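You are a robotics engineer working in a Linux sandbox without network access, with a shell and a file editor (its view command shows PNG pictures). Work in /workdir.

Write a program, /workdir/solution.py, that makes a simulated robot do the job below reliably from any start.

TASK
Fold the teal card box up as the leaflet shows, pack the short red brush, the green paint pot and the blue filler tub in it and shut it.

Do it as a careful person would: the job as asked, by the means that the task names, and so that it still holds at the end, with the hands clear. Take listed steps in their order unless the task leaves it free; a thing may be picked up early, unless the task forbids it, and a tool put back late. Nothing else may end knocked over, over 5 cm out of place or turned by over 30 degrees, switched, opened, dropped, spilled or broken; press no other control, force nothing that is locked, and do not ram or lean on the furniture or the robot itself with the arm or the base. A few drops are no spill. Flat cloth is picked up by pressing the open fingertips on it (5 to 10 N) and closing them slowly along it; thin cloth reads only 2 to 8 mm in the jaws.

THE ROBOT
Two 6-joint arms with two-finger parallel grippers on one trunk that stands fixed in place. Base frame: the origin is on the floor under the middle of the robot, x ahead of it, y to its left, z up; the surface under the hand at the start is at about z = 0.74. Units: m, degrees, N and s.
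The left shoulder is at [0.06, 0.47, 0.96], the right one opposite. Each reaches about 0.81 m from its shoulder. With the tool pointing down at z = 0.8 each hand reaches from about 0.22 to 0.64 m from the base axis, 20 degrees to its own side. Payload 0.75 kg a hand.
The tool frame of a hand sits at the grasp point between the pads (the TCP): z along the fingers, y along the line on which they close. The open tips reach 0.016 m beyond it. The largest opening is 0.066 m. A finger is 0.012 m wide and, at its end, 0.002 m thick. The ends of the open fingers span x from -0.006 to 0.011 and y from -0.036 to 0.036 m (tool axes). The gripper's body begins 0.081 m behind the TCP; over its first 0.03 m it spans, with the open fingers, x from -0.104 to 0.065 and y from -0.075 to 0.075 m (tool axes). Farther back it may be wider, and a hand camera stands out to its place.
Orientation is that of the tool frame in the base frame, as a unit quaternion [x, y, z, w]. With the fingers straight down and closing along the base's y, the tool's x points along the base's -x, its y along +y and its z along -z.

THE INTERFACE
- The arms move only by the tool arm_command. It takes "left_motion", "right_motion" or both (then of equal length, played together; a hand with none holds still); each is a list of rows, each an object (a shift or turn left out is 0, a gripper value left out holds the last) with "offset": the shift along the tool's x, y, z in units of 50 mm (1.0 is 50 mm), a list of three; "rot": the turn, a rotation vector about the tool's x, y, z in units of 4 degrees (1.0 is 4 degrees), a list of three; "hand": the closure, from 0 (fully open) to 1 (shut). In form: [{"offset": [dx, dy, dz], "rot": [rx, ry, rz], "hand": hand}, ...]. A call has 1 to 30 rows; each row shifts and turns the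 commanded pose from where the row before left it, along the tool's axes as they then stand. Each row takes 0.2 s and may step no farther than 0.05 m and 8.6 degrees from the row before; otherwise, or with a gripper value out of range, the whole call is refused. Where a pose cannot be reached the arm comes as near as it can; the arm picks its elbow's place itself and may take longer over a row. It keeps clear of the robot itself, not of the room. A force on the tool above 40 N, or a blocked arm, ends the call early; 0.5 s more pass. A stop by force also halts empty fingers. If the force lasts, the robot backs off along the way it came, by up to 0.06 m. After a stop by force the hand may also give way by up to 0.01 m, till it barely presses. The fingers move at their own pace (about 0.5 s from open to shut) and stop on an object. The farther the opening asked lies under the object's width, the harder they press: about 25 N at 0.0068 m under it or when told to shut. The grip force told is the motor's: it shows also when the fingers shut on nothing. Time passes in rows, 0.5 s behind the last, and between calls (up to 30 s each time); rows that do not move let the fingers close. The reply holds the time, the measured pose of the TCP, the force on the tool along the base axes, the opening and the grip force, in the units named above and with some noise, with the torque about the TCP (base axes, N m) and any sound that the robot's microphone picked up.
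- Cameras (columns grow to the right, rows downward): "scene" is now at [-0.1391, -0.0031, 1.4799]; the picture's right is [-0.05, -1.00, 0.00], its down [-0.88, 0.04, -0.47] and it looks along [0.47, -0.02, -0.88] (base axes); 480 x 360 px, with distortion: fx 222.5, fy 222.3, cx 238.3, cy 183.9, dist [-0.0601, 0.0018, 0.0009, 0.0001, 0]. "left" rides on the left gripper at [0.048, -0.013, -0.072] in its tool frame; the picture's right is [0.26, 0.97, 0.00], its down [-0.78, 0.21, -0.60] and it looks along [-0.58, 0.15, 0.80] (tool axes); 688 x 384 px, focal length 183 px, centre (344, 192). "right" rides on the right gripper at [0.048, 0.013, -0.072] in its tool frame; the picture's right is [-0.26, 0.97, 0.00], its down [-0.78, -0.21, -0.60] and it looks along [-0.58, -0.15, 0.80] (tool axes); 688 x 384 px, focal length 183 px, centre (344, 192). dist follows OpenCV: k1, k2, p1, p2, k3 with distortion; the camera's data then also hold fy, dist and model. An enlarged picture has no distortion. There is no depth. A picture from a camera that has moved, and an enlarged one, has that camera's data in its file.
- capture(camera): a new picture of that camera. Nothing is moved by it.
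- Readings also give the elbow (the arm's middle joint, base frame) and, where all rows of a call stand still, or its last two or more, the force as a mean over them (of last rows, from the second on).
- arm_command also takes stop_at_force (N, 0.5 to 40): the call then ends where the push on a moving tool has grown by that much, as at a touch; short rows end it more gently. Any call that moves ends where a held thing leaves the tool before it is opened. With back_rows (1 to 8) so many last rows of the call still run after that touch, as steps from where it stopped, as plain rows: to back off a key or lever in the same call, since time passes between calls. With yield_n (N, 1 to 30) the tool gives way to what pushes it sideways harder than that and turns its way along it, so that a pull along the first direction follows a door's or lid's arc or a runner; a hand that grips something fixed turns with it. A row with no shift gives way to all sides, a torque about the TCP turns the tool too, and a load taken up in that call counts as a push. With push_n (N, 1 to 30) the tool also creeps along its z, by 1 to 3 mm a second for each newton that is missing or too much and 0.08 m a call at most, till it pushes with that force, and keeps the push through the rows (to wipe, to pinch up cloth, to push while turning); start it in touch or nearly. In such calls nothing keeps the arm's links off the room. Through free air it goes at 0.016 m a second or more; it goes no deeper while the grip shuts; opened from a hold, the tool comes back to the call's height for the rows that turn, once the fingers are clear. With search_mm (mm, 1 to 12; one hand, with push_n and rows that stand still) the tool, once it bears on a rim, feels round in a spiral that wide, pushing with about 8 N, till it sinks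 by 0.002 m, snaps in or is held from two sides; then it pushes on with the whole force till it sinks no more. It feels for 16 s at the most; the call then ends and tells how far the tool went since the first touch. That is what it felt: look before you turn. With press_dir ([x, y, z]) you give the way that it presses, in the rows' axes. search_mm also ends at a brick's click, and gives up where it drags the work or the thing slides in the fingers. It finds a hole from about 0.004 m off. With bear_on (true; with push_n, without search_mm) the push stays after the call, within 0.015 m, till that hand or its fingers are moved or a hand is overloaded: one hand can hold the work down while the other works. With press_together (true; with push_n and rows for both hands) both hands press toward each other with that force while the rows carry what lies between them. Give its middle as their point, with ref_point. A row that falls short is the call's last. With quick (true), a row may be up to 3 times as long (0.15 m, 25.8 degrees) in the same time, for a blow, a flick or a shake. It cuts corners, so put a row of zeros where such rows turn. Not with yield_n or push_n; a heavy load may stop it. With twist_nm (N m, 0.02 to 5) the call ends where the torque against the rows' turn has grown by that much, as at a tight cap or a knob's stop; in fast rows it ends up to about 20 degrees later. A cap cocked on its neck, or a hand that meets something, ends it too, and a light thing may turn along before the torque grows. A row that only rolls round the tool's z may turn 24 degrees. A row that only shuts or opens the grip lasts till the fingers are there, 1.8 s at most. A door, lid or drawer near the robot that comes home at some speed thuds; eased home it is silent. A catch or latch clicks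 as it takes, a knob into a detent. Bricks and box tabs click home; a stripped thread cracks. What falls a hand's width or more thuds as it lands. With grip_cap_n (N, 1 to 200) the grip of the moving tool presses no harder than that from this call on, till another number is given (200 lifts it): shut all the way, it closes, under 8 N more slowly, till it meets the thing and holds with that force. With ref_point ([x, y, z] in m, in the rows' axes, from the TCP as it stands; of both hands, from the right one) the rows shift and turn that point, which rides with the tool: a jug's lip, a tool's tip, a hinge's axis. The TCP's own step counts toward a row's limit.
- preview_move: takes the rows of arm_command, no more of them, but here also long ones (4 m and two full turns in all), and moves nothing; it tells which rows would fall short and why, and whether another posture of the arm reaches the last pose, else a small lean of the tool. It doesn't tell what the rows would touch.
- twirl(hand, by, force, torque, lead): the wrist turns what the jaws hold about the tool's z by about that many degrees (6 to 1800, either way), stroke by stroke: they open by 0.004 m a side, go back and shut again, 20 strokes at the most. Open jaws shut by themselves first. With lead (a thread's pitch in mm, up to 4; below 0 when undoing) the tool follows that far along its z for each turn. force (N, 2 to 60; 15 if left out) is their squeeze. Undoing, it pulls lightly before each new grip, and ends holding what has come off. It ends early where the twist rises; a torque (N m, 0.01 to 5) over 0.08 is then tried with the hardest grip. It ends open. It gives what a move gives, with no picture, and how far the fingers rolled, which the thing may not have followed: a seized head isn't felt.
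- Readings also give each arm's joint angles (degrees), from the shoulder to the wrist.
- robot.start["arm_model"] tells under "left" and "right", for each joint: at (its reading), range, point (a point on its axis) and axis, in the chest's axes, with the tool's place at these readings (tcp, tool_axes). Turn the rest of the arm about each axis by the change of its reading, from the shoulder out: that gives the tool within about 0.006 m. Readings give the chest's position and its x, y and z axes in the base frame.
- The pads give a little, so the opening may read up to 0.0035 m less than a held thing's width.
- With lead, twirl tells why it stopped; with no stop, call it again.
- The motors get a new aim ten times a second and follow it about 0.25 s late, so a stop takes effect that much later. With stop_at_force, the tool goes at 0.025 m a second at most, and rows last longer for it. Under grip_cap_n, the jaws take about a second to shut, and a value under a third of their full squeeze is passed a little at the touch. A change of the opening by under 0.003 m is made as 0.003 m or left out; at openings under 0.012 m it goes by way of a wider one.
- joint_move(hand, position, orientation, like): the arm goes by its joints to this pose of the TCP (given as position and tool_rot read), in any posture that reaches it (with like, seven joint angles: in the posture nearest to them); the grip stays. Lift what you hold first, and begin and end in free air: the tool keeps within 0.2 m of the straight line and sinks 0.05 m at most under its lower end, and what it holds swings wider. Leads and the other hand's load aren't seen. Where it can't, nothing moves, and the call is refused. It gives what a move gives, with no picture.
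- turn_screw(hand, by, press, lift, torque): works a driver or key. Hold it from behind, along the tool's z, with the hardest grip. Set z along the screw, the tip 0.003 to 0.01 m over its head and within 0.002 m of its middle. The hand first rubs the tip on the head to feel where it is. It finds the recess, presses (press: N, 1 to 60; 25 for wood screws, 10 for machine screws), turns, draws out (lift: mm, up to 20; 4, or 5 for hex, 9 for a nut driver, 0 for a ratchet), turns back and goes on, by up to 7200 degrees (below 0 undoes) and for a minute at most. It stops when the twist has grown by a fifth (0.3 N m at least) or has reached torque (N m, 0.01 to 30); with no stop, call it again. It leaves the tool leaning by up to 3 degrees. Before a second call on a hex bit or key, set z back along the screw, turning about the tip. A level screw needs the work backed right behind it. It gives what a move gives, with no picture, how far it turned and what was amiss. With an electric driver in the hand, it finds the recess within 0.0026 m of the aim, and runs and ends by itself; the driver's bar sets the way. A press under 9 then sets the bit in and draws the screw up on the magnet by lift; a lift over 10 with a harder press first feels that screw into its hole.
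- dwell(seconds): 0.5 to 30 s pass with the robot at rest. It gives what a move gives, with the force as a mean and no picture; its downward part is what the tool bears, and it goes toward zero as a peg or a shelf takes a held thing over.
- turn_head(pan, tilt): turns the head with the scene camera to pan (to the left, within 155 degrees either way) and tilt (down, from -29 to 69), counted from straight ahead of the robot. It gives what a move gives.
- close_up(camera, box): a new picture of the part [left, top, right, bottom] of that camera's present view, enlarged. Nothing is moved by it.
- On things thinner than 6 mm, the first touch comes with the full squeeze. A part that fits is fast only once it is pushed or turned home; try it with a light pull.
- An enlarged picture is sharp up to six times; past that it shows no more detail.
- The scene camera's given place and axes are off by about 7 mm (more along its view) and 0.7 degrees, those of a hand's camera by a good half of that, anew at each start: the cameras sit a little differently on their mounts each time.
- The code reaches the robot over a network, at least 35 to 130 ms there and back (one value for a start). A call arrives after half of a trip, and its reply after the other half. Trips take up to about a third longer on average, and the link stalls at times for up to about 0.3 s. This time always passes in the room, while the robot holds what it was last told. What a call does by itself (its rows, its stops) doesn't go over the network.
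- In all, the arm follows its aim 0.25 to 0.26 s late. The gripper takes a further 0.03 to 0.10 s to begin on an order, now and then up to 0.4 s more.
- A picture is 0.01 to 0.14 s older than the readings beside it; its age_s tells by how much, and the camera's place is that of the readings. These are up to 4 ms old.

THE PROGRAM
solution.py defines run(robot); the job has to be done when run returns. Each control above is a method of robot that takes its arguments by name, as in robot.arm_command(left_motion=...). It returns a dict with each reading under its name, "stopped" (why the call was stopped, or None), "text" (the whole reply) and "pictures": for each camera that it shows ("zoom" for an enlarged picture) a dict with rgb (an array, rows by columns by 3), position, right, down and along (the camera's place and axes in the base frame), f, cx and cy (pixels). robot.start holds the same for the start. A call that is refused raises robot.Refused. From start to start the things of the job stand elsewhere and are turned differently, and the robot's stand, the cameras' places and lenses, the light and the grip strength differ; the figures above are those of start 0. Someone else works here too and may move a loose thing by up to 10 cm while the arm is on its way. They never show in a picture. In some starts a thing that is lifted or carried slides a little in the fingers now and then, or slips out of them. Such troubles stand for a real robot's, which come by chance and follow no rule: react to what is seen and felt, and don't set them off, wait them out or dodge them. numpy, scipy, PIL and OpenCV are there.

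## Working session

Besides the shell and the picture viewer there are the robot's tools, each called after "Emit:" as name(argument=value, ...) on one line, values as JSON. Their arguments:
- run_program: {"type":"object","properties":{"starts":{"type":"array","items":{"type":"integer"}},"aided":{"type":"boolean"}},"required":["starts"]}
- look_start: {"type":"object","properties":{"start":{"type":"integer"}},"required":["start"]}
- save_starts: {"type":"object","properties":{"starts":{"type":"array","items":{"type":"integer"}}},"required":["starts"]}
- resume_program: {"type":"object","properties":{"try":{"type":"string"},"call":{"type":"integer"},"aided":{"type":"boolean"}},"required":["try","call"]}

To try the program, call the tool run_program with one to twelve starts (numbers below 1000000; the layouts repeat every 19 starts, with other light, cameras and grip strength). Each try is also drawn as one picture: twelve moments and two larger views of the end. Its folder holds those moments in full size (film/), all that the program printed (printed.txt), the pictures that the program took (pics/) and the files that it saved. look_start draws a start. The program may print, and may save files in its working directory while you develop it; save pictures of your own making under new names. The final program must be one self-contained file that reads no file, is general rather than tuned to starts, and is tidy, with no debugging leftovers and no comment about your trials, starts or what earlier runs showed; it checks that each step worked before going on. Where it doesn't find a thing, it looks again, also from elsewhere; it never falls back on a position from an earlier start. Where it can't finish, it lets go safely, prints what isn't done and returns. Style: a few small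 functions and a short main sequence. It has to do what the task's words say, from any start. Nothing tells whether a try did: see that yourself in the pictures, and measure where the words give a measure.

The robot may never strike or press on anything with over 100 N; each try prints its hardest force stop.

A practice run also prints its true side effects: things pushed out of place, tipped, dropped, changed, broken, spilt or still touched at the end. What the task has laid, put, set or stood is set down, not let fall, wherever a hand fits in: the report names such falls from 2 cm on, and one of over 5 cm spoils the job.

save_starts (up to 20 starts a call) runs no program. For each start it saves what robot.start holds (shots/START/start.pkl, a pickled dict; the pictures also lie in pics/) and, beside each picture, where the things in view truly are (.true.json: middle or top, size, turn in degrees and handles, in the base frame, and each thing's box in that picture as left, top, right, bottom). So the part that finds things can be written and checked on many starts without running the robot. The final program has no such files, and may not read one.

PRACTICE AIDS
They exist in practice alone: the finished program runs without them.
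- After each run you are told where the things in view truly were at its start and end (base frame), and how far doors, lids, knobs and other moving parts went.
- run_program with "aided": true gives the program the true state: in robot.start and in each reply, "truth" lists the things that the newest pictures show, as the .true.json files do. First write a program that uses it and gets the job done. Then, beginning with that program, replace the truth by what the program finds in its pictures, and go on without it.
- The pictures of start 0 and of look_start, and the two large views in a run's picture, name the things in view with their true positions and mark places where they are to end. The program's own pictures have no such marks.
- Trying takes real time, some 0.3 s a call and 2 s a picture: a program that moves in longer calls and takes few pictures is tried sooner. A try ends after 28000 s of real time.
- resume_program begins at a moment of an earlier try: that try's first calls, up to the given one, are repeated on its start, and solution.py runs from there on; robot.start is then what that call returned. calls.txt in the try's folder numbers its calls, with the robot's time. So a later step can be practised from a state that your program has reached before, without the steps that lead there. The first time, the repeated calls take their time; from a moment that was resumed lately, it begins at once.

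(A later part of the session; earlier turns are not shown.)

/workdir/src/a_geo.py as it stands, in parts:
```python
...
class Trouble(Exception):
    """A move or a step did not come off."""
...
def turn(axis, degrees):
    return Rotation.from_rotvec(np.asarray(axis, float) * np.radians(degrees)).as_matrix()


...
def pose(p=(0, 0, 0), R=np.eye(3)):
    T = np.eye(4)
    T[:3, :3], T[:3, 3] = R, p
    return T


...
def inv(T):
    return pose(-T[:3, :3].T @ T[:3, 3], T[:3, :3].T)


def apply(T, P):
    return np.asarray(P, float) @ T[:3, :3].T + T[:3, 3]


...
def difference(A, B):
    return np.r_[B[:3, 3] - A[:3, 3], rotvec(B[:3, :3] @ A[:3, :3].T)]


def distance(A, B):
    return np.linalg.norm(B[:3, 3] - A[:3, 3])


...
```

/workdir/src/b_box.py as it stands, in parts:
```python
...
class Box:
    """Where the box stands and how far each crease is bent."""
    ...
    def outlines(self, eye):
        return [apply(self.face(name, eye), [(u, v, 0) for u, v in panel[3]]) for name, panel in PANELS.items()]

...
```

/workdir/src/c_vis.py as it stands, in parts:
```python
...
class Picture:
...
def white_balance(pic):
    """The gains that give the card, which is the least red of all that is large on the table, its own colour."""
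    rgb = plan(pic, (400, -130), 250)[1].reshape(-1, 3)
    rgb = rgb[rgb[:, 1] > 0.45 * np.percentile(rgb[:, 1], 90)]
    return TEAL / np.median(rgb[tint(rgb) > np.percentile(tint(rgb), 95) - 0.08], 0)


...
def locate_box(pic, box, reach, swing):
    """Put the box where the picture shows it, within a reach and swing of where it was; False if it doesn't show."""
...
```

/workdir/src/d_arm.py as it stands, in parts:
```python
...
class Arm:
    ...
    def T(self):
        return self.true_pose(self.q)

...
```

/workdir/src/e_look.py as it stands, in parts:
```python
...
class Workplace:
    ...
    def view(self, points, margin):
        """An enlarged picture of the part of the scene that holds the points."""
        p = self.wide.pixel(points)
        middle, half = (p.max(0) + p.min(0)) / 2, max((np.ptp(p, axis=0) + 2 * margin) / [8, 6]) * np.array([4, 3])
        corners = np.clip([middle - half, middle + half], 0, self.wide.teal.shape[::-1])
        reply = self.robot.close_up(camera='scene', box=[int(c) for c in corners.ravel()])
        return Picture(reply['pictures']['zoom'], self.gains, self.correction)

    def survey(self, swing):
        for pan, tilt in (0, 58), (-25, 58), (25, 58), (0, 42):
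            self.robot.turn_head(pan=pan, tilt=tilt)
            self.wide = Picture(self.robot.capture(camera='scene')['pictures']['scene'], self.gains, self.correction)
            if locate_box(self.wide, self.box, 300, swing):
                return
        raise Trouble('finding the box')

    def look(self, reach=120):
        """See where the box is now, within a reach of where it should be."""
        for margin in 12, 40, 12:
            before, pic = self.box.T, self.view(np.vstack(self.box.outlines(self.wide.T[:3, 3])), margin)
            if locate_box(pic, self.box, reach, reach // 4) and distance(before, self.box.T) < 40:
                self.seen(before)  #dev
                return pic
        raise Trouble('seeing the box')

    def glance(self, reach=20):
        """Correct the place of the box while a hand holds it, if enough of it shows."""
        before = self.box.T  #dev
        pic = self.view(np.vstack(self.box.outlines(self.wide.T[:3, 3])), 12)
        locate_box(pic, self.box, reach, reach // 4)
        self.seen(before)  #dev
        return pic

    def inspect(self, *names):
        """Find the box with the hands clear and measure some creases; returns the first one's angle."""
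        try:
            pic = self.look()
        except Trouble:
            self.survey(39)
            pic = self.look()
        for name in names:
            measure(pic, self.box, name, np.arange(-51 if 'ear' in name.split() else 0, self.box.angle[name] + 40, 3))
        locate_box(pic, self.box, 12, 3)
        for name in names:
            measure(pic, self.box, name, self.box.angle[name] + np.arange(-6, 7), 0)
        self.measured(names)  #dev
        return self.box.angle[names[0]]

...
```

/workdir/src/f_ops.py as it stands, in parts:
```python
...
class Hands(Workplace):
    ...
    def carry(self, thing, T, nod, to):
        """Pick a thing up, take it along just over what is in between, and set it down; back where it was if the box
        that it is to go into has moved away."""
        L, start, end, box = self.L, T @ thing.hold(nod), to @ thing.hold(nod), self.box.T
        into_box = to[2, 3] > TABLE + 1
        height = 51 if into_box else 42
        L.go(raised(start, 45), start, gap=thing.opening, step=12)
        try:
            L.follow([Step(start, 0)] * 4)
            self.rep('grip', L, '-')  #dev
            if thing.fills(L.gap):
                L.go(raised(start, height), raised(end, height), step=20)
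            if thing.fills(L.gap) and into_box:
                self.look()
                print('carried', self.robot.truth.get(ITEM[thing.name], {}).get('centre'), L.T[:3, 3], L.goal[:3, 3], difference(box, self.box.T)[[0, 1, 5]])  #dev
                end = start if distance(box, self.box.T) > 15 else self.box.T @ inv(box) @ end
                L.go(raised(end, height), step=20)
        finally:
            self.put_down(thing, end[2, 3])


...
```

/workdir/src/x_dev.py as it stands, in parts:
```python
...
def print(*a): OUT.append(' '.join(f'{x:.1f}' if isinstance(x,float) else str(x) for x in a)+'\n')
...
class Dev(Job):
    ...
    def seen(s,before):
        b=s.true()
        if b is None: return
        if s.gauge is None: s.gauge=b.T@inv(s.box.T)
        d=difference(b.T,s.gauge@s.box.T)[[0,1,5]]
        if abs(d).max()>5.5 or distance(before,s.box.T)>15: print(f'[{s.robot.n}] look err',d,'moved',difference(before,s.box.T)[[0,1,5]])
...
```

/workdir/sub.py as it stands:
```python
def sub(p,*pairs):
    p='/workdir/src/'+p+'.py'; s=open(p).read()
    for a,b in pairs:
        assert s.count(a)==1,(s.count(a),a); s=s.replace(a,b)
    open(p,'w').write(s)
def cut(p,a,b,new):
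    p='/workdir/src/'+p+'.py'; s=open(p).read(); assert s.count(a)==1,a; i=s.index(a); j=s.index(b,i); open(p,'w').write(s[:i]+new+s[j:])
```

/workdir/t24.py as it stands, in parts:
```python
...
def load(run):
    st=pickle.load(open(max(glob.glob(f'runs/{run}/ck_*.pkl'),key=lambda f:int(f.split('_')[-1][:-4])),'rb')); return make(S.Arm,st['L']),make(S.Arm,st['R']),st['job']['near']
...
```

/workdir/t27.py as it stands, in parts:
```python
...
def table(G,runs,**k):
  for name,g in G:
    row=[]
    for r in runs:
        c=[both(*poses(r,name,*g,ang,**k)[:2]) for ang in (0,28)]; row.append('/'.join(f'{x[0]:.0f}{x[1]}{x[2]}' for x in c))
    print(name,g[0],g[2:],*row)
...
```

```bash
cd /workdir && cat > e.py <<'E'
from sub import *
cut('e_look','    def look(self, reach=120):','    def glance(','''    def look(self):
        """See where the box is now; if it isn't near where it should be, look all over the table."""
        for attempt, margin in enumerate((12, 40, 12) * 2):
            if attempt == 3:
                self.survey(39)
            before, pic = self.box.T, self.view(np.vstack(self.box.outlines(self.wide.T[:3, 3])), margin)
            if locate_box(pic, self.box, 120, 30) and distance(before, self.box.T) < 40:
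                self.seen(before)  #dev
                return pic
        raise Trouble('seeing the box')

''')
sub('e_look',("""        try:
            pic = self.look()
        except Trouble:
            self.survey(39)
            pic = self.look()
""","""        pic = self.look()
"""))
sub('f_ops',("height = 51 if into_box else 42","height = 62 if into_box else 44"),
("""                end = start if distance(box, self.box.T) > 15 else self.box.T @ inv(box) @ end
""","""                over_box = abs(apply(inv(self.box.T), L.T[:3, 3])[:2]).max() < 80
                end = self.box.T @ inv(box) @ end if over_box else start
"""),
("""back where it was if the box
        that it is to go into has moved away.""","""back where it was if the box
        that it is to go into is no longer under it."""))
E
python3 e.py; ./mk 99; cat > t39.py <<'E'
import pickle,glob,cv2,numpy as np,importlib.machinery as M,solution as S
V=M.SourceFileLoader('v','./v').load_module()
np.set_printoptions(precision=1,suppress=True)
for run in sorted(glob.glob('runs/071_*'))[:6]:
    st,log=pickle.load(open(run+'/log.pkl','rb')); gains=S.white_balance(S.Picture(st['pictures']['scene'])) if 'rgb' in st['pictures']['scene'] else 1
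    for stage in '7','12','15':
        ck=pickle.load(open(f'{run}/ck_{stage}.pkl','rb'))
        l,f=[(l,f) for l,f in V.pictures(run) if l[0]<=ck['n'] and l[1]=='close_up' and l[2]['camera']=='scene'][-1 if stage!='15' else -2]
        d=dict(l[3]['pictures']['zoom']); s=222/d['f']; rgb=cv2.imread(f)[...,::-1]
        d['rgb']=cv2.resize(rgb,None,fx=s,fy=s,interpolation=cv2.INTER_AREA); d['cx']*=s; d['cy']*=s; d['f']*=s; d['fy']=d['f']
        pic=S.Picture(d,ck['job']['gains'],ck['job']['correction']); b=S.Box(ck['box']['T']); b.angle=ck['box']['angle']; T=b.T
        b.T=S.pose((30,-190,0))@T@S.pose(R=S.turn(S.Z,14)); ok=S.locate_box(pic,b,300,39); print(run[5:],stage,ok,S.difference(T,b.T)[[0,1,5]])
E
python3 t39.py
```

```text
071_start150 7 True [0.2 0.1 0. ]
071_start150 12 True [-0.5 -0.2  0.1]
071_start150 15 True [-0.  -0.3  0.1]
071_start157 7 True [ 1.2 -0.7 -0.2]
071_start157 12 True [-0.1  1.6 -0.3]
071_start157 15 True [0.1 2.8 0.1]
071_start200 7 True [ 0.  -0.5  0. ]
071_start200 12 True [-1.2  1.  -0.3]
071_start200 15 True [-0.4  1.2  0.4]
071_start206 7 True [ 1.  -0.6 -0.2]
071_start206 12 True [-0.3  1.2 -0.7]
071_start206 15 True [ 0.2  1.4 -1. ]
071_start207 7 True [ 1.3 -0.1 -0.2]
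071_start207 12 True [-1.3  0.   0.2]
071_start207 15 True [-0.6  0.6 -0.3]
071_start212 7 True [-0.2 -0.2  0. ]
071_start212 12 True [-1.7  0.1  0.7]
071_start212 15 True [-1.5 -0.1  0.5]
```

Emit:
run_program(starts=[231,232,233,234,235,236,237,238,239,240,241,242], aided=true)

```text
start 231: the program ran to its end; ended at 991 s after 489 calls; force stops 0; side effects: none; picture: runs/074_start231/film.png
truly, at the start (base frame, m): teal card box middle [0.482, -0.206, 0.741], turned 152.0 degrees; short red brush middle [0.455, 0.165, 0.748], turned 23.0 degrees; teal card box inside top [0.481, -0.207, 0.743], turned 152.0 degrees; green paint pot middle [0.558, 0.084, 0.757], turned 127.0 degrees; blue filler tub middle [0.55, 0.297, 0.754], turned -21.0 degrees; teal card box right side middle [0.385, -0.155, 0.741], turned to 0.0 degrees (shut 90.0, open 0.0); teal card box right front ear middle [0.437, -0.056, 0.741], turned to -0.0 degrees (shut 90.0, open 0.0); teal card box right back ear middle [0.335, -0.252, 0.741], turned to 0.0 degrees (shut 90.0, open 0.0); teal card box front wall middle [0.533, -0.109, 0.741], turned to -0.0 degrees (shut 90.0, open 0.0); teal card box wall top middle [0.545, -0.086, 0.741], turned to -0.0 degrees (shut 90.0, open 0.0); teal card box inner wall middle [0.556, -0.064, 0.741], turned to 0.0 degrees (shut 90.0, open 0.0); teal card box back wall middle [0.431, -0.303, 0.741], turned to -0.0 degrees (shut 90.0, open 0.0); teal card box right lid wing middle [0.293, -0.351, 0.741], turned to 0.0 degrees (shut 90.0, open 0.0); teal card box left side middle [0.578, -0.257, 0.741], turned to 0.0 degrees (shut 90.0, open 0.0); teal card box left front ear middle [0.63, -0.158, 0.741], turned to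 -0.0 degrees (shut 90.0, open 0.0); teal card box lid middle [0.383, -0.395, 0.741], turned to 0.0 degrees (shut 90.0, open 0.0)
truly, at the end (base frame, m): teal card box middle [0.38, -0.025, 0.741], turned 170.0 degrees; teal card box inside top [0.38, -0.027, 0.743], turned 170.0 degrees; green paint pot middle [0.347, -0.005, 0.76], turned 115.0 degrees; blue filler tub middle [0.413, -0.018, 0.757], turned -33.0 degrees; teal card box back wall middle [0.364, -0.11, 0.764], turned to 90.5 degrees (shut 90.0, open 0.0); teal card box right back ear middle [0.305, -0.096, 0.764], turned to 90.0 degrees (shut 90.0, open 0.0); teal card box wall top middle [0.395, 0.057, 0.787], turned to 82.1 degrees (shut 90.0, open 0.0); teal card box front wall middle [0.396, 0.06, 0.764], turned to 89.4 degrees (shut 90.0, open 0.0); teal card box inner wall middle [0.394, 0.053, 0.765], turned to 96.9 degrees (shut 90.0, open 0.0); teal card box lid flap middle [0.394, 0.05, 0.762], turned to 88.7 degrees (shut 90.0, open 0.0); teal card box lid middle [0.379, -0.03, 0.783], turned to 91.7 degrees (shut 90.0, open 0.0); teal card box right lid wing middle [0.298, -0.012, 0.766], turned to 87.6 degrees (shut 90.0, open 0.0); teal card box left lid wing middle [0.461, -0.042, 0.766], turned to 87.6 degrees (shut 90.0, open 0.0); teal card box right side middle [0.295, -0.009, 0.764], turned to 89.3 degrees (shut 90.0, open 0.0)
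truly, parts that move: teal card box right side turns from 90 (shut) to 0 (open) degrees: 0 at the start, -0.2 to 146.6 on the way, 89.3 at the end; teal card box right front ear turns from 90 (shut) to 0 (open) degrees: -0 at the start, -27.9 to 148.7 on the way, 89.6 at the end; teal card box right back ear turns from 90 (shut) to 0 (open) degrees: 0 at the start, -27.9 to 149.6 on the way, 90 at the end; teal card box front wall turns from 90 (shut) to 0 (open) degrees: -0 at the start, -0 to 90.5 on the way, 89.4 at the end; teal card box wall top turns from 90 (shut) to 0 (open) degrees: -0 at the start, -0 to 98.5 on the way, 82.1 at the end; teal card box inner wall turns from 90 (shut) to 0 (open) degrees: 0 at the start, 0 to 108.8 on the way, 96.9 at the end; teal card box back wall turns from 90 (shut) to 0 (open) degrees: -0 at the start, -0.3 to 90.6 on the way, 90.5 at the end; teal card box right lid wing turns from 90 (shut) to 0 (open) degrees: 0 at the start, 0 to 114.9 on the way, 87.6 at the end

start 232: the program ran to its end; ended at 1001 s after 480 calls; force stops 0; side effects: none; picture: runs/074_start232/film.png
truly, at the start (base frame, m): teal card box middle [0.339, -0.049, 0.741], turned 148.0 degrees; short red brush middle [0.298, 0.301, 0.748], turned -28.0 degrees; teal card box inside top [0.338, -0.05, 0.743], turned 148.0 degrees; green paint pot middle [0.284, 0.169, 0.757], turned 60.0 degrees; blue filler tub middle [0.436, 0.267, 0.754], turned -103.0 degrees; teal card box front wall middle [0.397, 0.044, 0.741], turned to -0.0 degrees (shut 90.0, open 0.0); teal card box right side middle [0.247, 0.01, 0.741], turned to 0.0 degrees (shut 90.0, open 0.0); teal card box wall top middle [0.411, 0.066, 0.741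], turned to -0.0 degrees (shut 90.0, open 0.0); teal card box left side middle [0.431, -0.107, 0.741], turned to 0.0 degrees (shut 90.0, open 0.0); teal card box back wall middle [0.281, -0.141, 0.741], turned to -0.0 degrees (shut 90.0, open 0.0); teal card box inner wall middle [0.425, 0.087, 0.741], turned to 0.0 degrees (shut 90.0, open 0.0); teal card box right front ear middle [0.307, 0.104, 0.741], turned to -0.0 degrees (shut 90.0, open 0.0); teal card box left front ear middle [0.491, -0.013, 0.741], turned to -0.0 degrees (shut 90.0, open 0.0); teal card box left back ear middle [0.373, -0.199, 0.741], turned to 0.0 degrees (shut 90.0, open 0.0); teal card box lid middle [0.225, -0.229, 0.741], turned to -0.0 degrees (shut 90.0, open 0.0); leaflet middle [0.629, 0.122, 0.873], turned -81.0 degrees
truly, at the end (base frame, m): teal card box middle [0.349, -0.014, 0.741], turned 168.0 degrees; short red brush middle [0.336, -0.061, 0.751], turned -12.0 degrees; teal card box inside top [0.348, -0.015, 0.743], turned 168.0 degrees; green paint pot middle [0.315, 0.005, 0.76], turned 44.0 degrees; blue filler tub middle [0.384, -0.01, 0.757], turned -115.0 degrees; teal card box back wall middle [0.33, -0.098, 0.764], turned to 90.5 degrees (shut 90.0, open 0.0); leaflet middle [0.626, -0.33, 0.873], turned 90.0 degrees; teal card box right back ear middle [0.271, -0.082, 0.764], turned to 90.0 degrees (shut 90.0, open 0.0); teal card box wall top middle [0.366, 0.068, 0.787], turned to 82.8 degrees (shut 90.0, open 0.0); teal card box front wall middle [0.367, 0.071, 0.764], turned to 89.4 degrees (shut 90.0, open 0.0); teal card box inner wall middle [0.366, 0.064, 0.765], turned to 96.2 degrees (shut 90.0, open 0.0); teal card box lid flap middle [0.365,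 0.061, 0.762], turned to 88.6 degrees (shut 90.0, open 0.0); teal card box lid middle [0.348, -0.018, 0.783], turned to 91.8 degrees (shut 90.0, open 0.0); teal card box left lid wing middle [0.429, -0.033, 0.766], turned to 87.6 degrees (shut 90.0, open 0.0); teal card box left side middle [0.433, -0.032, 0.764], turned to 90.0 degrees (shut 90.0, open 0.0)
truly, parts that move: teal card box front wall turns from 90 (shut) to 0 (open) degrees: -0 at the start, -0 to 90.5 on the way, 89.4 at the end; teal card box right side turns from 90 (shut) to 0 (open) degrees: 0 at the start, 0 to 149.5 on the way, 89 at the end; teal card box wall top turns from 90 (shut) to 0 (open) degrees: -0 at the start, -0 to 98.1 on the way, 82.8 at the end; teal card box left side turns from 90 (shut) to 0 (open) degrees: 0 at the start, 0 to 159.1 on the way, 90 at the end; teal card box back wall turns from 90 (shut) to 0 (open) degrees: -0 at the start, -0.2 to 90.6 on the way, 90.5 at the end; teal card box inner wall turns from 90 (shut) to 0 (open) degrees: 0 at the start, 0 to 105.1 on the way, 96.2 at the end; teal card box right front ear turns from 90 (shut) to 0 (open) degrees: -0 at the start, -40.1 to 148.7 on the way, 89.6 at the end; teal card box left front ear turns from 90 (shut) to 0 (open) degrees: -0 at the start, -73.4 to 151.2 on the way, 89.6 at the end

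start 233: the program ran to its end; ended at 998 s after 505 calls; force stops 0; side effects: none; picture: runs/074_start233/film.png
truly, at the start (base frame, m): teal card box middle [0.285, -0.249, 0.741], turned 161.0 degrees; short red brush middle [0.331, 0.039, 0.748], turned 95.0 degrees; teal card box inside top [0.285, -0.25, 0.743], turned 161.0 degrees; green paint pot middle [0.342, 0.218, 0.757], turned 57.0 degrees; blue filler tub middle [0.415, 0.049, 0.754], turned 125.0 degrees; teal card box left front ear middle [0.425, -0.179, 0.741], turned to -0.0 degrees (shut 90.0, open 0.0); teal card box front wall middle [0.321, -0.145, 0.741], turned to -0.0 degrees (shut 90.0, open 0.0); teal card box wall top middle [0.329, -0.121, 0.741], turned to -0.0 degrees (shut 90.0, open 0.0); teal card box inner wall middle [0.338, -0.097, 0.741], turned to 0.0 degrees (shut 90.0, open 0.0); teal card box left side middle [0.388, -0.284, 0.741], turned to 0.0 degrees (shut 90.0, open 0.0); teal card box right front ear middle [0.219, -0.107, 0.741], turned to -0.0 degrees (shut 90.0, open 0.0); leaflet middle [0.606, -0.036, 0.873], turned -91.0 degrees; teal card box left back ear middle [0.353, -0.387, 0.741], turned to 0.0 degrees (shut 90.0, open 0.0); teal card box back wall middle [0.25, -0.352, 0.741], turned to -0.0 degrees (shut 90.0, open 0.0); teal card box left lid wing middle [0.308, -0.485, 0.741], turned to 0.0 degrees (shut 90.0, open 0.0); teal card box lid middle [0.216, -0.45, 0.741], turned to 0.0 degrees (shut 90.0, open 0.0)
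truly, at the end (base frame, m): teal card box middle [0.347, -0.015, 0.741], turned 170.0 degrees; teal card box inside top [0.346, -0.017, 0.743], turned 170.0 degrees; green paint pot middle [0.312, 0.003, 0.76], turned 46.0 degrees; leaflet middle [0.578, -0.53, 0.873], turned 90.0 degrees; teal card box back wall middle [0.332, -0.1, 0.764], turned to 90.5 degrees (shut 90.0, open 0.0); teal card box right back ear middle [0.272, -0.086, 0.764], turned to 90.0 degrees (shut 90.0, open 0.0); teal card box wall top middle [0.361, 0.067, 0.787], turned to 83.4 degrees (shut 90.0, open 0.0); teal card box front wall middle [0.362, 0.07, 0.764], turned to 89.4 degrees (shut 90.0, open 0.0); teal card box inner wall middle [0.36, 0.063, 0.765], turned to 95.7 degrees (shut 90.0, open 0.0); teal card box lid flap middle [0.36, 0.06, 0.762], turned to 88.6 degrees (shut 90.0, open 0.0); teal card box lid middle [0.346, -0.02, 0.783], turned to 91.8 degrees (shut 90.0, open 0.0); teal card box left lid wing middle [0.428, -0.032, 0.766], turned to 87.7 degrees (shut 90.0, open 0.0); teal card box left side middle [0.432, -0.03, 0.764], turned to 90.1 degrees (shut 90.0, open 0.0)
truly, parts that move: teal card box left front ear turns from 90 (shut) to 0 (open) degrees: -0 at the start, -64.6 to 146.3 on the way, 89.6 at the end; teal card box front wall turns from 90 (shut) to 0 (open) degrees: -0 at the start, -0 to 90.4 on the way, 89.4 at the end; teal card box wall top turns from 90 (shut) to 0 (open) degrees: -0 at the start, -0 to 98.2 on the way, 83.4 at the end; teal card box inner wall turns from 90 (shut) to 0 (open) degrees: 0 at the start, 0 to 108.3 on the way, 95.7 at the end; teal card box left side turns from 90 (shut) to 0 (open) degrees: 0 at the start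, 0 to 156.5 on the way, 90.1 at the end; teal card box right front ear turns from 90 (shut) to 0 (open) degrees: -0 at the start, -28.6 to 148.2 on the way, 89.6 at the end; teal card box left back ear turns from 90 (shut) to 0 (open) degrees: 0 at the start, -64.5 to 152.3 on the way, 90.1 at the end; teal card box back wall turns from 90 (shut) to 0 (open) degrees: -0 at the start, -0.6 to 90.6 on the way, 90.5 at the end

start 234: the program ran to its end; ended at 1027 s after 494 calls; force stops 0; side effects: none; picture: runs/074_start234/film.png
truly, at the start (base frame, m): teal card box middle [0.381, -0.209, 0.741], turned -172.0 degrees; short red brush middle [0.418, 0.025, 0.748], turned -34.0 degrees; teal card box inside top [0.382, -0.21, 0.743], turned -172.0 degrees; green paint pot middle [0.315, 0.193, 0.757], turned 33.0 degrees; blue filler tub middle [0.469, 0.218, 0.754], turned -37.0 degrees; teal card box inner wall middle [0.359, -0.05, 0.741], turned to 0.0 degrees (shut 90.0, open 0.0); teal card box wall top middle [0.363, -0.075, 0.741], turned to -0.0 degrees (shut 90.0, open 0.0); teal card box left front ear middle [0.474, -0.083, 0.741], turned to -0.0 degrees (shut 90.0, open 0.0); teal card box front wall middle [0.366, -0.1, 0.741], turned to -0.0 degrees (shut 90.0, open 0.0); teal card box right side middle [0.273, -0.224, 0.741], turned to 0.0 degrees (shut 90.0, open 0.0); teal card box back wall middle [0.396, -0.317, 0.741], turned to -0.0 degrees (shut 90.0, open 0.0); leaflet middle [0.693, 0.002, 0.873], turned -86.0 degrees; teal card box left side middle [0.489, -0.194, 0.741], turned to 0.0 degrees (shut 90.0, open 0.0); teal card box right back ear middle [0.288, -0.331, 0.741], turned to 0.0 degrees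 (shut 90.0, open 0.0); teal card box right front ear middle [0.258, -0.113, 0.741], turned to -0.0 degrees (shut 90.0, open 0.0); teal card box left back ear middle [0.504, -0.301, 0.741], turned to 0.0 degrees (shut 90.0, open 0.0)
truly, at the end (base frame, m): teal card box middle [0.341, -0.002, 0.741], turned 173.0 degrees; green paint pot middle [0.308, 0.014, 0.76], turned 25.0 degrees; blue filler tub middle [0.374, 0.006, 0.757], turned -44.0 degrees; teal card box wall top middle [0.351, 0.081, 0.787], turned to 81.6 degrees (shut 90.0, open 0.0); teal card box back wall middle [0.331, -0.088, 0.764], turned to 90.5 degrees (shut 90.0, open 0.0); teal card box front wall middle [0.351, 0.084, 0.764], turned to 89.4 degrees (shut 90.0, open 0.0); teal card box inner wall middle [0.35, 0.077, 0.765], turned to 97.4 degrees (shut 90.0, open 0.0); teal card box right back ear middle [0.271, -0.078, 0.764], turned to 90.0 degrees (shut 90.0, open 0.0); teal card box lid flap middle [0.35, 0.074, 0.765], turned to 89.7 degrees (shut 90.0, open 0.0); leaflet middle [0.676, -0.48, 0.873], turned 90.0 degrees; teal card box lid middle [0.341, -0.007, 0.785], turned to 90.7 degrees (shut 90.0, open 0.0)
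truly, parts that move: teal card box inner wall turns from 90 (shut) to 0 (open) degrees: 0 at the start, 0 to 103.4 on the way, 97.4 at the end; teal card box wall top turns from 90 (shut) to 0 (open) degrees: -0 at the start, -0 to 98.5 on the way, 81.6 at the end; teal card box left front ear turns from 90 (shut) to 0 (open) degrees: -0 at the start, -28.5 to 146.2 on the way, 89.6 at the end; teal card box front wall turns from 90 (shut) to 0 (open) degrees: -0 at the start, -0.1 to 90.6 on the way, 89.4 at the end; teal card box right side turns from 90 (shut) to 0 (open) degrees: 0 at the start, 0 to 146.2 on the way, 88.8 at the end; teal card box back wall turns from 90 (shut) to 0 (open) degrees: -0 at the start, -0.2 to 90.6 on the way, 90.5 at the end; teal card box left side turns from 90 (shut) to 0 (open) degrees: 0 at the start, 0 to 146.8 on the way, 89.2 at the end; teal card box right back ear turns from 90 (shut) to 0 (open) degrees: 0 at the start, -27.9 to 147.6 on the way, 90 at the end

start 235: the program ran to its end; ended at 998 s after 503 calls; force stops 0; side effects: none; picture: runs/074_start235/film.png
truly, at the start (base frame, m): teal card box middle [0.323, -0.21, 0.741], turned -164.0 degrees; short red brush middle [0.359, 0.228, 0.748], turned 42.0 degrees; teal card box inside top [0.324, -0.211, 0.743], turned -164.0 degrees; green paint pot middle [0.399, 0.072, 0.757], turned 161.0 degrees; blue filler tub middle [0.319, 0.057, 0.754], turned -85.0 degrees; teal card box left side middle [0.428, -0.18, 0.741], turned to 0.0 degrees (shut 90.0, open 0.0); teal card box back wall middle [0.353, -0.315, 0.741], turned to -0.0 degrees (shut 90.0, open 0.0); teal card box front wall middle [0.294, -0.104, 0.741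], turned to -0.0 degrees (shut 90.0, open 0.0); teal card box left back ear middle [0.457, -0.285, 0.741], turned to 0.0 degrees (shut 90.0, open 0.0); teal card box left front ear middle [0.398, -0.073, 0.741], turned to -0.0 degrees (shut 90.0, open 0.0); teal card box wall top middle [0.287, -0.079, 0.741], turned to -0.0 degrees (shut 90.0, open 0.0); teal card box right side middle [0.218, -0.239, 0.741], turned to 0.0 degrees (shut 90.0, open 0.0); teal card box inner wall middle [0.28, -0.055, 0.741], turned to 0.0 degrees (shut 90.0, open 0.0); teal card box right back ear middle [0.247, -0.343, 0.741], turned to 0.0 degrees (shut 90.0, open 0.0); teal card box lid middle [0.38, -0.415, 0.741], turned to 0.0 degrees (shut 90.0, open 0.0); teal card box left lid wing middle [0.477, -0.391, 0.741], turned to 0.0 degrees (shut 90.0, open 0.0)
truly, at the end (base frame, m): teal card box middle [0.341, -0.008, 0.741], turned 171.0 degrees; short red brush middle [0.328, -0.053, 0.751], turned -7.0 degrees; teal card box inside top [0.34, -0.01, 0.743], turned 171.0 degrees; green paint pot middle [0.307, 0.012, 0.76], turned 151.0 degrees; leaflet middle [0.626, -0.48, 0.873], turned 90.0 degrees; teal card box back wall middle [0.328, -0.093, 0.764], turned to 90.5 degrees (shut 90.0, open 0.0); teal card box wall top middle [0.353, 0.075, 0.787], turned to 82.3 degrees (shut 90.0, open 0.0); teal card box right back ear middle [0.268, -0.081, 0.764], turned to 90.0 degrees (shut 90.0, open 0.0); teal card box front wall middle [0.353, 0.078, 0.764], turned to 89.4 degrees (shut 90.0, open 0.0); teal card box inner wall middle [0.352, 0.071, 0.765], turned to 96.8 degrees (shut 90.0, open 0.0); teal card box lid flap middle [0.352, 0.068, 0.765], turned to 89.8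 degrees (shut 90.0, open 0.0); teal card box lid middle [0.34, -0.012, 0.785], turned to 90.6 degrees (shut 90.0, open 0.0)
truly, parts that move: teal card box left side turns from 90 (shut) to 0 (open) degrees: 0 at the start, 0 to 146.6 on the way, 89.2 at the end; teal card box back wall turns from 90 (shut) to 0 (open) degrees: -0 at the start, -0.3 to 90.6 on the way, 90.5 at the end; teal card box front wall turns from 90 (shut) to 0 (open) degrees: -0 at the start, -0.1 to 90.3 on the way, 89.4 at the end; teal card box left back ear turns from 90 (shut) to 0 (open) degrees: 0 at the start, -27.9 to 148.5 on the way, 90 at the end; teal card box left front ear turns from 90 (shut) to 0 (open) degrees: -0 at the start, -27.9 to 145.2 on the way, 89.6 at the end; teal card box wall top turns from 90 (shut) to 0 (open) degrees: -0 at the start, -0 to 97.9 on the way, 82.3 at the end; teal card box right side turns from 90 (shut) to 0 (open) degrees: 0 at the start, 0 to 148.3 on the way, 88.9 at the end; teal card box inner wall turns from 90 (shut) to 0 (open) degrees: 0 at the start, 0 to 107.5 on the way, 96.8 at the end

start 236: the program ran to its end; ended at 988 s after 496 calls; force stops 0; side effects: none; picture: runs/074_start236/film.png
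truly, at the start (base frame, m): teal card box middle [0.401, -0.11, 0.741], turned 158.0 degrees; short red brush middle [0.446, 0.276, 0.748], turned 110.0 degrees; teal card box inside top [0.401, -0.112, 0.743], turned 158.0 degrees; green paint pot middle [0.55, 0.143, 0.757], turned -6.0 degrees; blue filler tub middle [0.322, 0.141, 0.754], turned 46.0 degrees; teal card box right back ear middle [0.26, -0.171, 0.741], turned to 0.0 degrees (shut 90.0, open 0.0); teal card box back wall middle [0.361, -0.212, 0.741], turned to -0.0 degrees (shut 90.0, open 0.0); teal card box right side middle [0.3, -0.07, 0.741], turned to 0.0 degrees (shut 90.0, open 0.0); teal card box right front ear middle [0.342, 0.034, 0.741], turned to -0.0 degrees (shut 90.0, open 0.0); teal card box inner wall middle [0.461, 0.039, 0.741], turned to 0.0 degrees (shut 90.0, open 0.0); teal card box right lid wing middle [0.229, -0.274, 0.741], turned to 0.0 degrees (shut 90.0, open 0.0); teal card box wall top middle [0.452, 0.015, 0.741], turned to -0.0 degrees (shut 90.0, open 0.0); teal card box lid middle [0.322, -0.308, 0.741], turned to 0.0 degrees (shut 90.0, open 0.0); teal card box left back ear middle [0.462, -0.252, 0.741], turned to 0.0 degrees (shut 90.0, open 0.0); teal card box left side middle [0.503, -0.151, 0.741], turned to 0.0 degrees (shut 90.0, open 0.0); teal card box front wall middle [0.442, -0.009, 0.741], turned to -0.0 degrees (shut 90.0, open 0.0)
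truly, at the end (base frame, m): teal card box middle [0.339, -0.004, 0.741], turned 173.0 degrees; teal card box inside top [0.339, -0.006, 0.743], turned 173.0 degrees; green paint pot middle [0.305, 0.014, 0.76], turned -17.0 degrees; teal card box back wall middle [0.328, -0.09, 0.764], turned to 90.6 degrees (shut 90.0, open 0.0); teal card box right back ear middle [0.268, -0.08, 0.764], turned to 90.1 degrees (shut 90.0, open 0.0); teal card box wall top middle [0.349, 0.079, 0.787], turned to 83.1 degrees (shut 90.0, open 0.0); leaflet middle [0.676, -0.38, 0.873], turned 90.0 degrees; teal card box front wall middle [0.349, 0.082, 0.764], turned to 89.4 degrees (shut 90.0, open 0.0); teal card box inner wall middle [0.348, 0.075, 0.765], turned to 95.9 degrees (shut 90.0, open 0.0); teal card box lid flap middle [0.348, 0.071, 0.762], turned to 88.6 degrees (shut 90.0, open 0.0); teal card box lid middle [0.338, -0.009, 0.783], turned to 91.8 degrees (shut 90.0, open 0.0); teal card box left lid wing middle [0.421, -0.017, 0.766], turned to 87.6 degrees (shut 90.0, open 0.0); teal card box left side middle [0.425, -0.015, 0.764], turned to 89.6 degrees (shut 90.0, open 0.0)
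truly, parts that move: teal card box right back ear turns from 90 (shut) to 0 (open) degrees: 0 at the start, -33.1 to 148.6 on the way, 90.1 at the end; teal card box back wall turns from 90 (shut) to 0 (open) degrees: -0 at the start, -0.4 to 90.6 on the way, 90.6 at the end; teal card box right side turns from 90 (shut) to 0 (open) degrees: 0 at the start, 0 to 147.8 on the way, 88.9 at the end; teal card box right front ear turns from 90 (shut) to 0 (open) degrees: -0 at the start, -33.2 to 148.2 on the way, 89.6 at the end; teal card box inner wall turns from 90 (shut) to 0 (open) degrees: 0 at the start, 0 to 108.1 on the way, 95.9 at the end; teal card box right lid wing turns from 90 (shut) to 0 (open) degrees: 0 at the start, 0 to 117.4 on the way, 86.6 at the end; teal card box wall top turns from 90 (shut) to 0 (open) degrees: -0 at the start, -0 to 98.2 on the way, 83.1 at the end; teal card box lid turns from 90 (shut) to 0 (open) degrees: 0 at the start, -0.6 to 91.8 on the way, 91.8 at the end

start 237: the program ran to its end; ended at 1027 s after 508 calls; force stops 0; side effects: none; picture: runs/074_start237/film.png
truly, at the start (base frame, m): teal card box middle [0.323, -0.25, 0.741], turned 159.0 degrees; short red brush middle [0.339, 0.183, 0.748], turned -23.0 degrees; teal card box inside top [0.323, -0.251, 0.743], turned 159.0 degrees; green paint pot middle [0.348, 0.07, 0.757], turned -71.0 degrees; blue filler tub middle [0.343, -0.007, 0.754], turned -70.0 degrees; teal card box front wall middle [0.362, -0.147, 0.741], turned to -0.0 degrees (shut 90.0, open 0.0); teal card box left side middle [0.425, -0.289, 0.741], turned to 0.0 degrees (shut 90.0, open 0.0); teal card box wall top middle [0.372, -0.123, 0.741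], turned to -0.0 degrees (shut 90.0, open 0.0); teal card box right side middle [0.221, -0.21, 0.741], turned to 0.0 degrees (shut 90.0, open 0.0); teal card box left front ear middle [0.465, -0.184, 0.741], turned to -0.0 degrees (shut 90.0, open 0.0); teal card box back wall middle [0.284, -0.352, 0.741], turned to -0.0 degrees (shut 90.0, open 0.0); teal card box inner wall middle [0.381, -0.1, 0.741], turned to 0.0 degrees (shut 90.0, open 0.0); teal card box right front ear middle [0.261, -0.106, 0.741], turned to -0.0 degrees (shut 90.0, open 0.0); teal card box left back ear middle [0.386, -0.39, 0.741], turned to 0.0 degrees (shut 90.0, open 0.0); leaflet middle [0.592, -0.037, 0.873], turned -91.0 degrees; teal card box lid middle [0.247, -0.449, 0.741], turned to 0.0 degrees (shut 90.0, open 0.0)
truly, at the end (base frame, m): teal card box middle [0.338, -0.006, 0.741], turned 172.0 degrees; teal card box inside top [0.338, -0.008, 0.743], turned 172.0 degrees; green paint pot middle [0.303, 0.014, 0.76], turned -101.0 degrees; leaflet middle [0.579, -0.53, 0.873], turned 89.0 degrees; teal card box back wall middle [0.325, -0.091, 0.764], turned to 90.5 degrees (shut 90.0, open 0.0); teal card box right back ear middle [0.265, -0.079, 0.764], turned to 90.0 degrees (shut 90.0, open 0.0); teal card box wall top middle [0.35, 0.077, 0.787], turned to 82.8 degrees (shut 90.0, open 0.0); teal card box front wall middle [0.351, 0.08, 0.764], turned to 89.4 degrees (shut 90.0, open 0.0); teal card box inner wall middle [0.35, 0.073, 0.765], turned to 96.2 degrees (shut 90.0, open 0.0); teal card box lid flap middle [0.349, 0.07, 0.762], turned to 88.6 degrees (shut 90.0, open 0.0); teal card box lid middle [0.337, -0.01, 0.783], turned to 91.8 degrees (shut 90.0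, open 0.0); teal card box left lid wing middle [0.419, -0.02, 0.766], turned to 87.6 degrees (shut 90.0, open 0.0)
truly, parts that move: teal card box front wall turns from 90 (shut) to 0 (open) degrees: -0 at the start, -0 to 90.6 on the way, 89.4 at the end; teal card box left side turns from 90 (shut) to 0 (open) degrees: 0 at the start, 0 to 158.3 on the way, 89.9 at the end; teal card box wall top turns from 90 (shut) to 0 (open) degrees: -0 at the start, -0 to 98.5 on the way, 82.8 at the end; teal card box right side turns from 90 (shut) to 0 (open) degrees: 0 at the start, 0 to 147.2 on the way, 88.9 at the end; teal card box left front ear turns from 90 (shut) to 0 (open) degrees: -0 at the start, -70.6 to 150.2 on the way, 89.6 at the end; teal card box back wall turns from 90 (shut) to 0 (open) degrees: -0 at the start, -0.3 to 90.6 on the way, 90.5 at the end; teal card box inner wall turns from 90 (shut) to 0 (open) degrees: 0 at the start, 0 to 106.2 on the way, 96.2 at the end; teal card box right front ear turns from 90 (shut) to 0 (open) degrees: -0 at the start, -30.3 to 147.8 on the way, 89.6 at the end

start 238: the program ran to its end; ended at 1037 s after 508 calls; force stops 0; side effects: none; picture: runs/074_start238/film.png
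truly, at the start (base frame, m): teal card box middle [0.355, -0.221, 0.741], turned -177.0 degrees; short red brush middle [0.45, 0.161, 0.748], turned 87.0 degrees; teal card box inside top [0.355, -0.222, 0.743], turned -177.0 degrees; green paint pot middle [0.294, 0.062, 0.757], turned 168.0 degrees; blue filler tub middle [0.485, 0.038, 0.754], turned -136.0 degrees; teal card box back wall middle [0.36, -0.33, 0.741], turned to -0.0 degrees (shut 90.0, open 0.0); teal card box left back ear middle [0.469, -0.323, 0.741], turned to 0.0 degrees (shut 90.0, open 0.0); teal card box left side middle [0.464, -0.215, 0.741], turned to 0.0 degrees (shut 90.0, open 0.0); teal card box right back ear middle [0.252, -0.335, 0.741], turned to 0.0 degrees (shut 90.0, open 0.0); teal card box right side middle [0.246, -0.226, 0.741], turned to 0.0 degrees (shut 90.0, open 0.0); teal card box lid middle [0.366, -0.433, 0.741], turned to 0.0 degrees (shut 90.0, open 0.0); teal card box left lid wing middle [0.465, -0.431, 0.741], turned to 0.0 degrees (shut 90.0, open 0.0); teal card box front wall middle [0.349, -0.111, 0.741], turned to -0.0 degrees (shut 90.0, open 0.0); teal card box left front ear middle [0.457, -0.103, 0.741], turned to -0.0 degrees (shut 90.0, open 0.0); teal card box wall top middle [0.347, -0.086, 0.741], turned to -0.0 degrees (shut 90.0, open 0.0); teal card box right lid wing middle [0.267, -0.442, 0.741], turned to 0.0 degrees (shut 90.0, open 0.0)
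truly, at the end (base frame, m): teal card box middle [0.354, 0.003, 0.741], turned 173.0 degrees; teal card box inside top [0.354, 0.002, 0.743], turned 173.0 degrees; green paint pot middle [0.317, 0.022, 0.76], turned 161.0 degrees; blue filler tub middle [0.387, 0.011, 0.757], turned -143.0 degrees; teal card box wall top middle [0.364, 0.086, 0.787], turned to 83.7 degrees (shut 90.0, open 0.0); teal card box back wall middle [0.344, -0.082, 0.764], turned to 90.5 degrees (shut 90.0, open 0.0); teal card box front wall middle [0.364, 0.09, 0.764], turned to 89.4 degrees (shut 90.0, open 0.0); teal card box right back ear middle [0.284, -0.072, 0.764], turned to 90.0 degrees (shut 90.0, open 0.0); teal card box inner wall middle [0.363, 0.083, 0.765], turned to 95.4 degrees (shut 90.0, open 0.0); teal card box lid flap middle [0.363, 0.079, 0.763], turned to 88.9 degrees (shut 90.0, open 0.0); leaflet middle [0.676, -0.48, 0.873], turned 90.0 degrees; teal card box lid middle [0.354, -0.001, 0.784], turned to 91.4 degrees (shut 90.0, open 0.0); teal card box right side middle [0.268, 0.013, 0.764], turned to 89.3 degrees (shut 90.0, open 0.0)
truly, parts that move: teal card box back wall turns from 90 (shut) to 0 (open) degrees: -0 at the start, -0.7 to 90.6 on the way, 90.5 at the end; teal card box left back ear turns from 90 (shut) to 0 (open) degrees: 0 at the start, -41.7 to 150.5 on the way, 90 at the end; teal card box left side turns from 90 (shut) to 0 (open) degrees: 0 at the start, 0 to 150 on the way, 89.3 at the end; teal card box right back ear turns from 90 (shut) to 0 (open) degrees: 0 at the start, -41.5 to 149.6 on the way, 90 at the end; teal card box right side turns from 90 (shut) to 0 (open) degrees: 0 at the start, 0 to 149.8 on the way, 89.3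 at the end; teal card box lid turns from 90 (shut) to 0 (open) degrees: 0 at the start, -0.7 to 91.4 on the way, 91.4 at the end; teal card box left lid wing turns from 90 (shut) to 0 (open) degrees: 0 at the start, 0 to 116.1 on the way, 87.5 at the end; teal card box front wall turns from 90 (shut) to 0 (open) degrees: -0 at the start, -0.1 to 90.5 on the way, 89.4 at the end

start 239: the program ran to its end; ended at 1037 s after 508 calls; force stops 0; side effects: none; picture: runs/074_start239/film.png
truly, at the start (base frame, m): teal card box middle [0.326, -0.176, 0.741], turned -176.0 degrees; short red brush middle [0.307, 0.168, 0.748], turned -147.0 degrees; teal card box inside top [0.326, -0.177, 0.743], turned -176.0 degrees; green paint pot middle [0.398, 0.083, 0.757], turned 74.0 degrees; blue filler tub middle [0.35, 0.255, 0.754], turned -4.0 degrees; teal card box front wall middle [0.317, -0.067, 0.741], turned to -0.0 degrees (shut 90.0, open 0.0); teal card box wall top middle [0.315, -0.041, 0.741], turned to -0.0 degrees (shut 90.0, open 0.0); leaflet middle [0.621, 0.101, 0.873], turned -85.0 degrees; teal card box left side middle [0.434, -0.167, 0.741], turned to 0.0 degrees (shut 90.0, open 0.0); teal card box right side middle [0.217, -0.184, 0.741], turned to 0.0 degrees (shut 90.0, open 0.0); teal card box inner wall middle [0.313, -0.015, 0.741], turned to 0.0 degrees (shut 90.0, open 0.0); teal card box left front ear middle [0.426, -0.056, 0.741], turned to -0.0 degrees (shut 90.0, open 0.0); teal card box right front ear middle [0.208, -0.072, 0.741], turned to -0.0 degrees (shut 90.0, open 0.0); teal card box back wall middle [0.334, -0.284, 0.741], turned to -0.0 degrees (shut 90.0, open 0.0); teal card box left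 back ear middle [0.442, -0.276, 0.741], turned to 0.0 degrees (shut 90.0, open 0.0); teal card box right back ear middle [0.225, -0.292, 0.741], turned to 0.0 degrees (shut 90.0, open 0.0)
truly, at the end (base frame, m): teal card box middle [0.345, -0.012, 0.741], turned 171.0 degrees; teal card box inside top [0.345, -0.013, 0.743], turned 171.0 degrees; green paint pot middle [0.31, 0.009, 0.76], turned 64.0 degrees; blue filler tub middle [0.38, -0.003, 0.757], turned -13.0 degrees; leaflet middle [0.626, -0.43, 0.873], turned 90.0 degrees; teal card box back wall middle [0.332, -0.097, 0.764], turned to 90.5 degrees (shut 90.0, open 0.0); teal card box right back ear middle [0.272, -0.085, 0.764], turned to 90.0 degrees (shut 90.0, open 0.0); teal card box wall top middle [0.358, 0.071, 0.787], turned to 82.8 degrees (shut 90.0, open 0.0); teal card box front wall middle [0.358, 0.074, 0.764], turned to 89.4 degrees (shut 90.0, open 0.0); teal card box inner wall middle [0.357, 0.067, 0.765], turned to 96.2 degrees (shut 90.0, open 0.0); teal card box lid flap middle [0.357, 0.064, 0.763], turned to 89.2 degrees (shut 90.0, open 0.0); teal card box lid middle [0.345, -0.016, 0.784], turned to 91.2 degrees (shut 90.0, open 0.0); teal card box left lid wing middle [0.427, -0.026, 0.767], turned to 87.5 degrees (shut 90.0, open 0.0)
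truly, parts that move: teal card box front wall turns from 90 (shut) to 0 (open) degrees: -0 at the start, -0.1 to 90.5 on the way, 89.4 at the end; teal card box wall top turns from 90 (shut) to 0 (open) degrees: -0 at the start, -0 to 98.3 on the way, 82.8 at the end; teal card box left side turns from 90 (shut) to 0 (open) degrees: 0 at the start, 0 to 147 on the way, 89.3 at the end; teal card box right side turns from 90 (shut) to 0 (open) degrees: 0 at the start, 0 to 154 on the way, 89.9 at the end; teal card box inner wall turns from 90 (shut) to 0 (open) degrees: 0 at the start, 0 to 108.2 on the way, 96.2 at the end; teal card box left front ear turns from 90 (shut) to 0 (open) degrees: -0 at the start, -29.4 to 145.3 on the way, 89.6 at the end; teal card box right front ear turns from 90 (shut) to 0 (open) degrees: -0 at the start, -56.8 to 151.8 on the way, 89.6 at the end; teal card box back wall turns from 90 (shut) to 0 (open) degrees: -0 at the start, -0.6 to 90.6 on the way, 90.5 at the end

start 240: the program ran to its end; ended at 1002 s after 506 calls; force stops 0; side effects: none; picture: runs/074_start240/film.png
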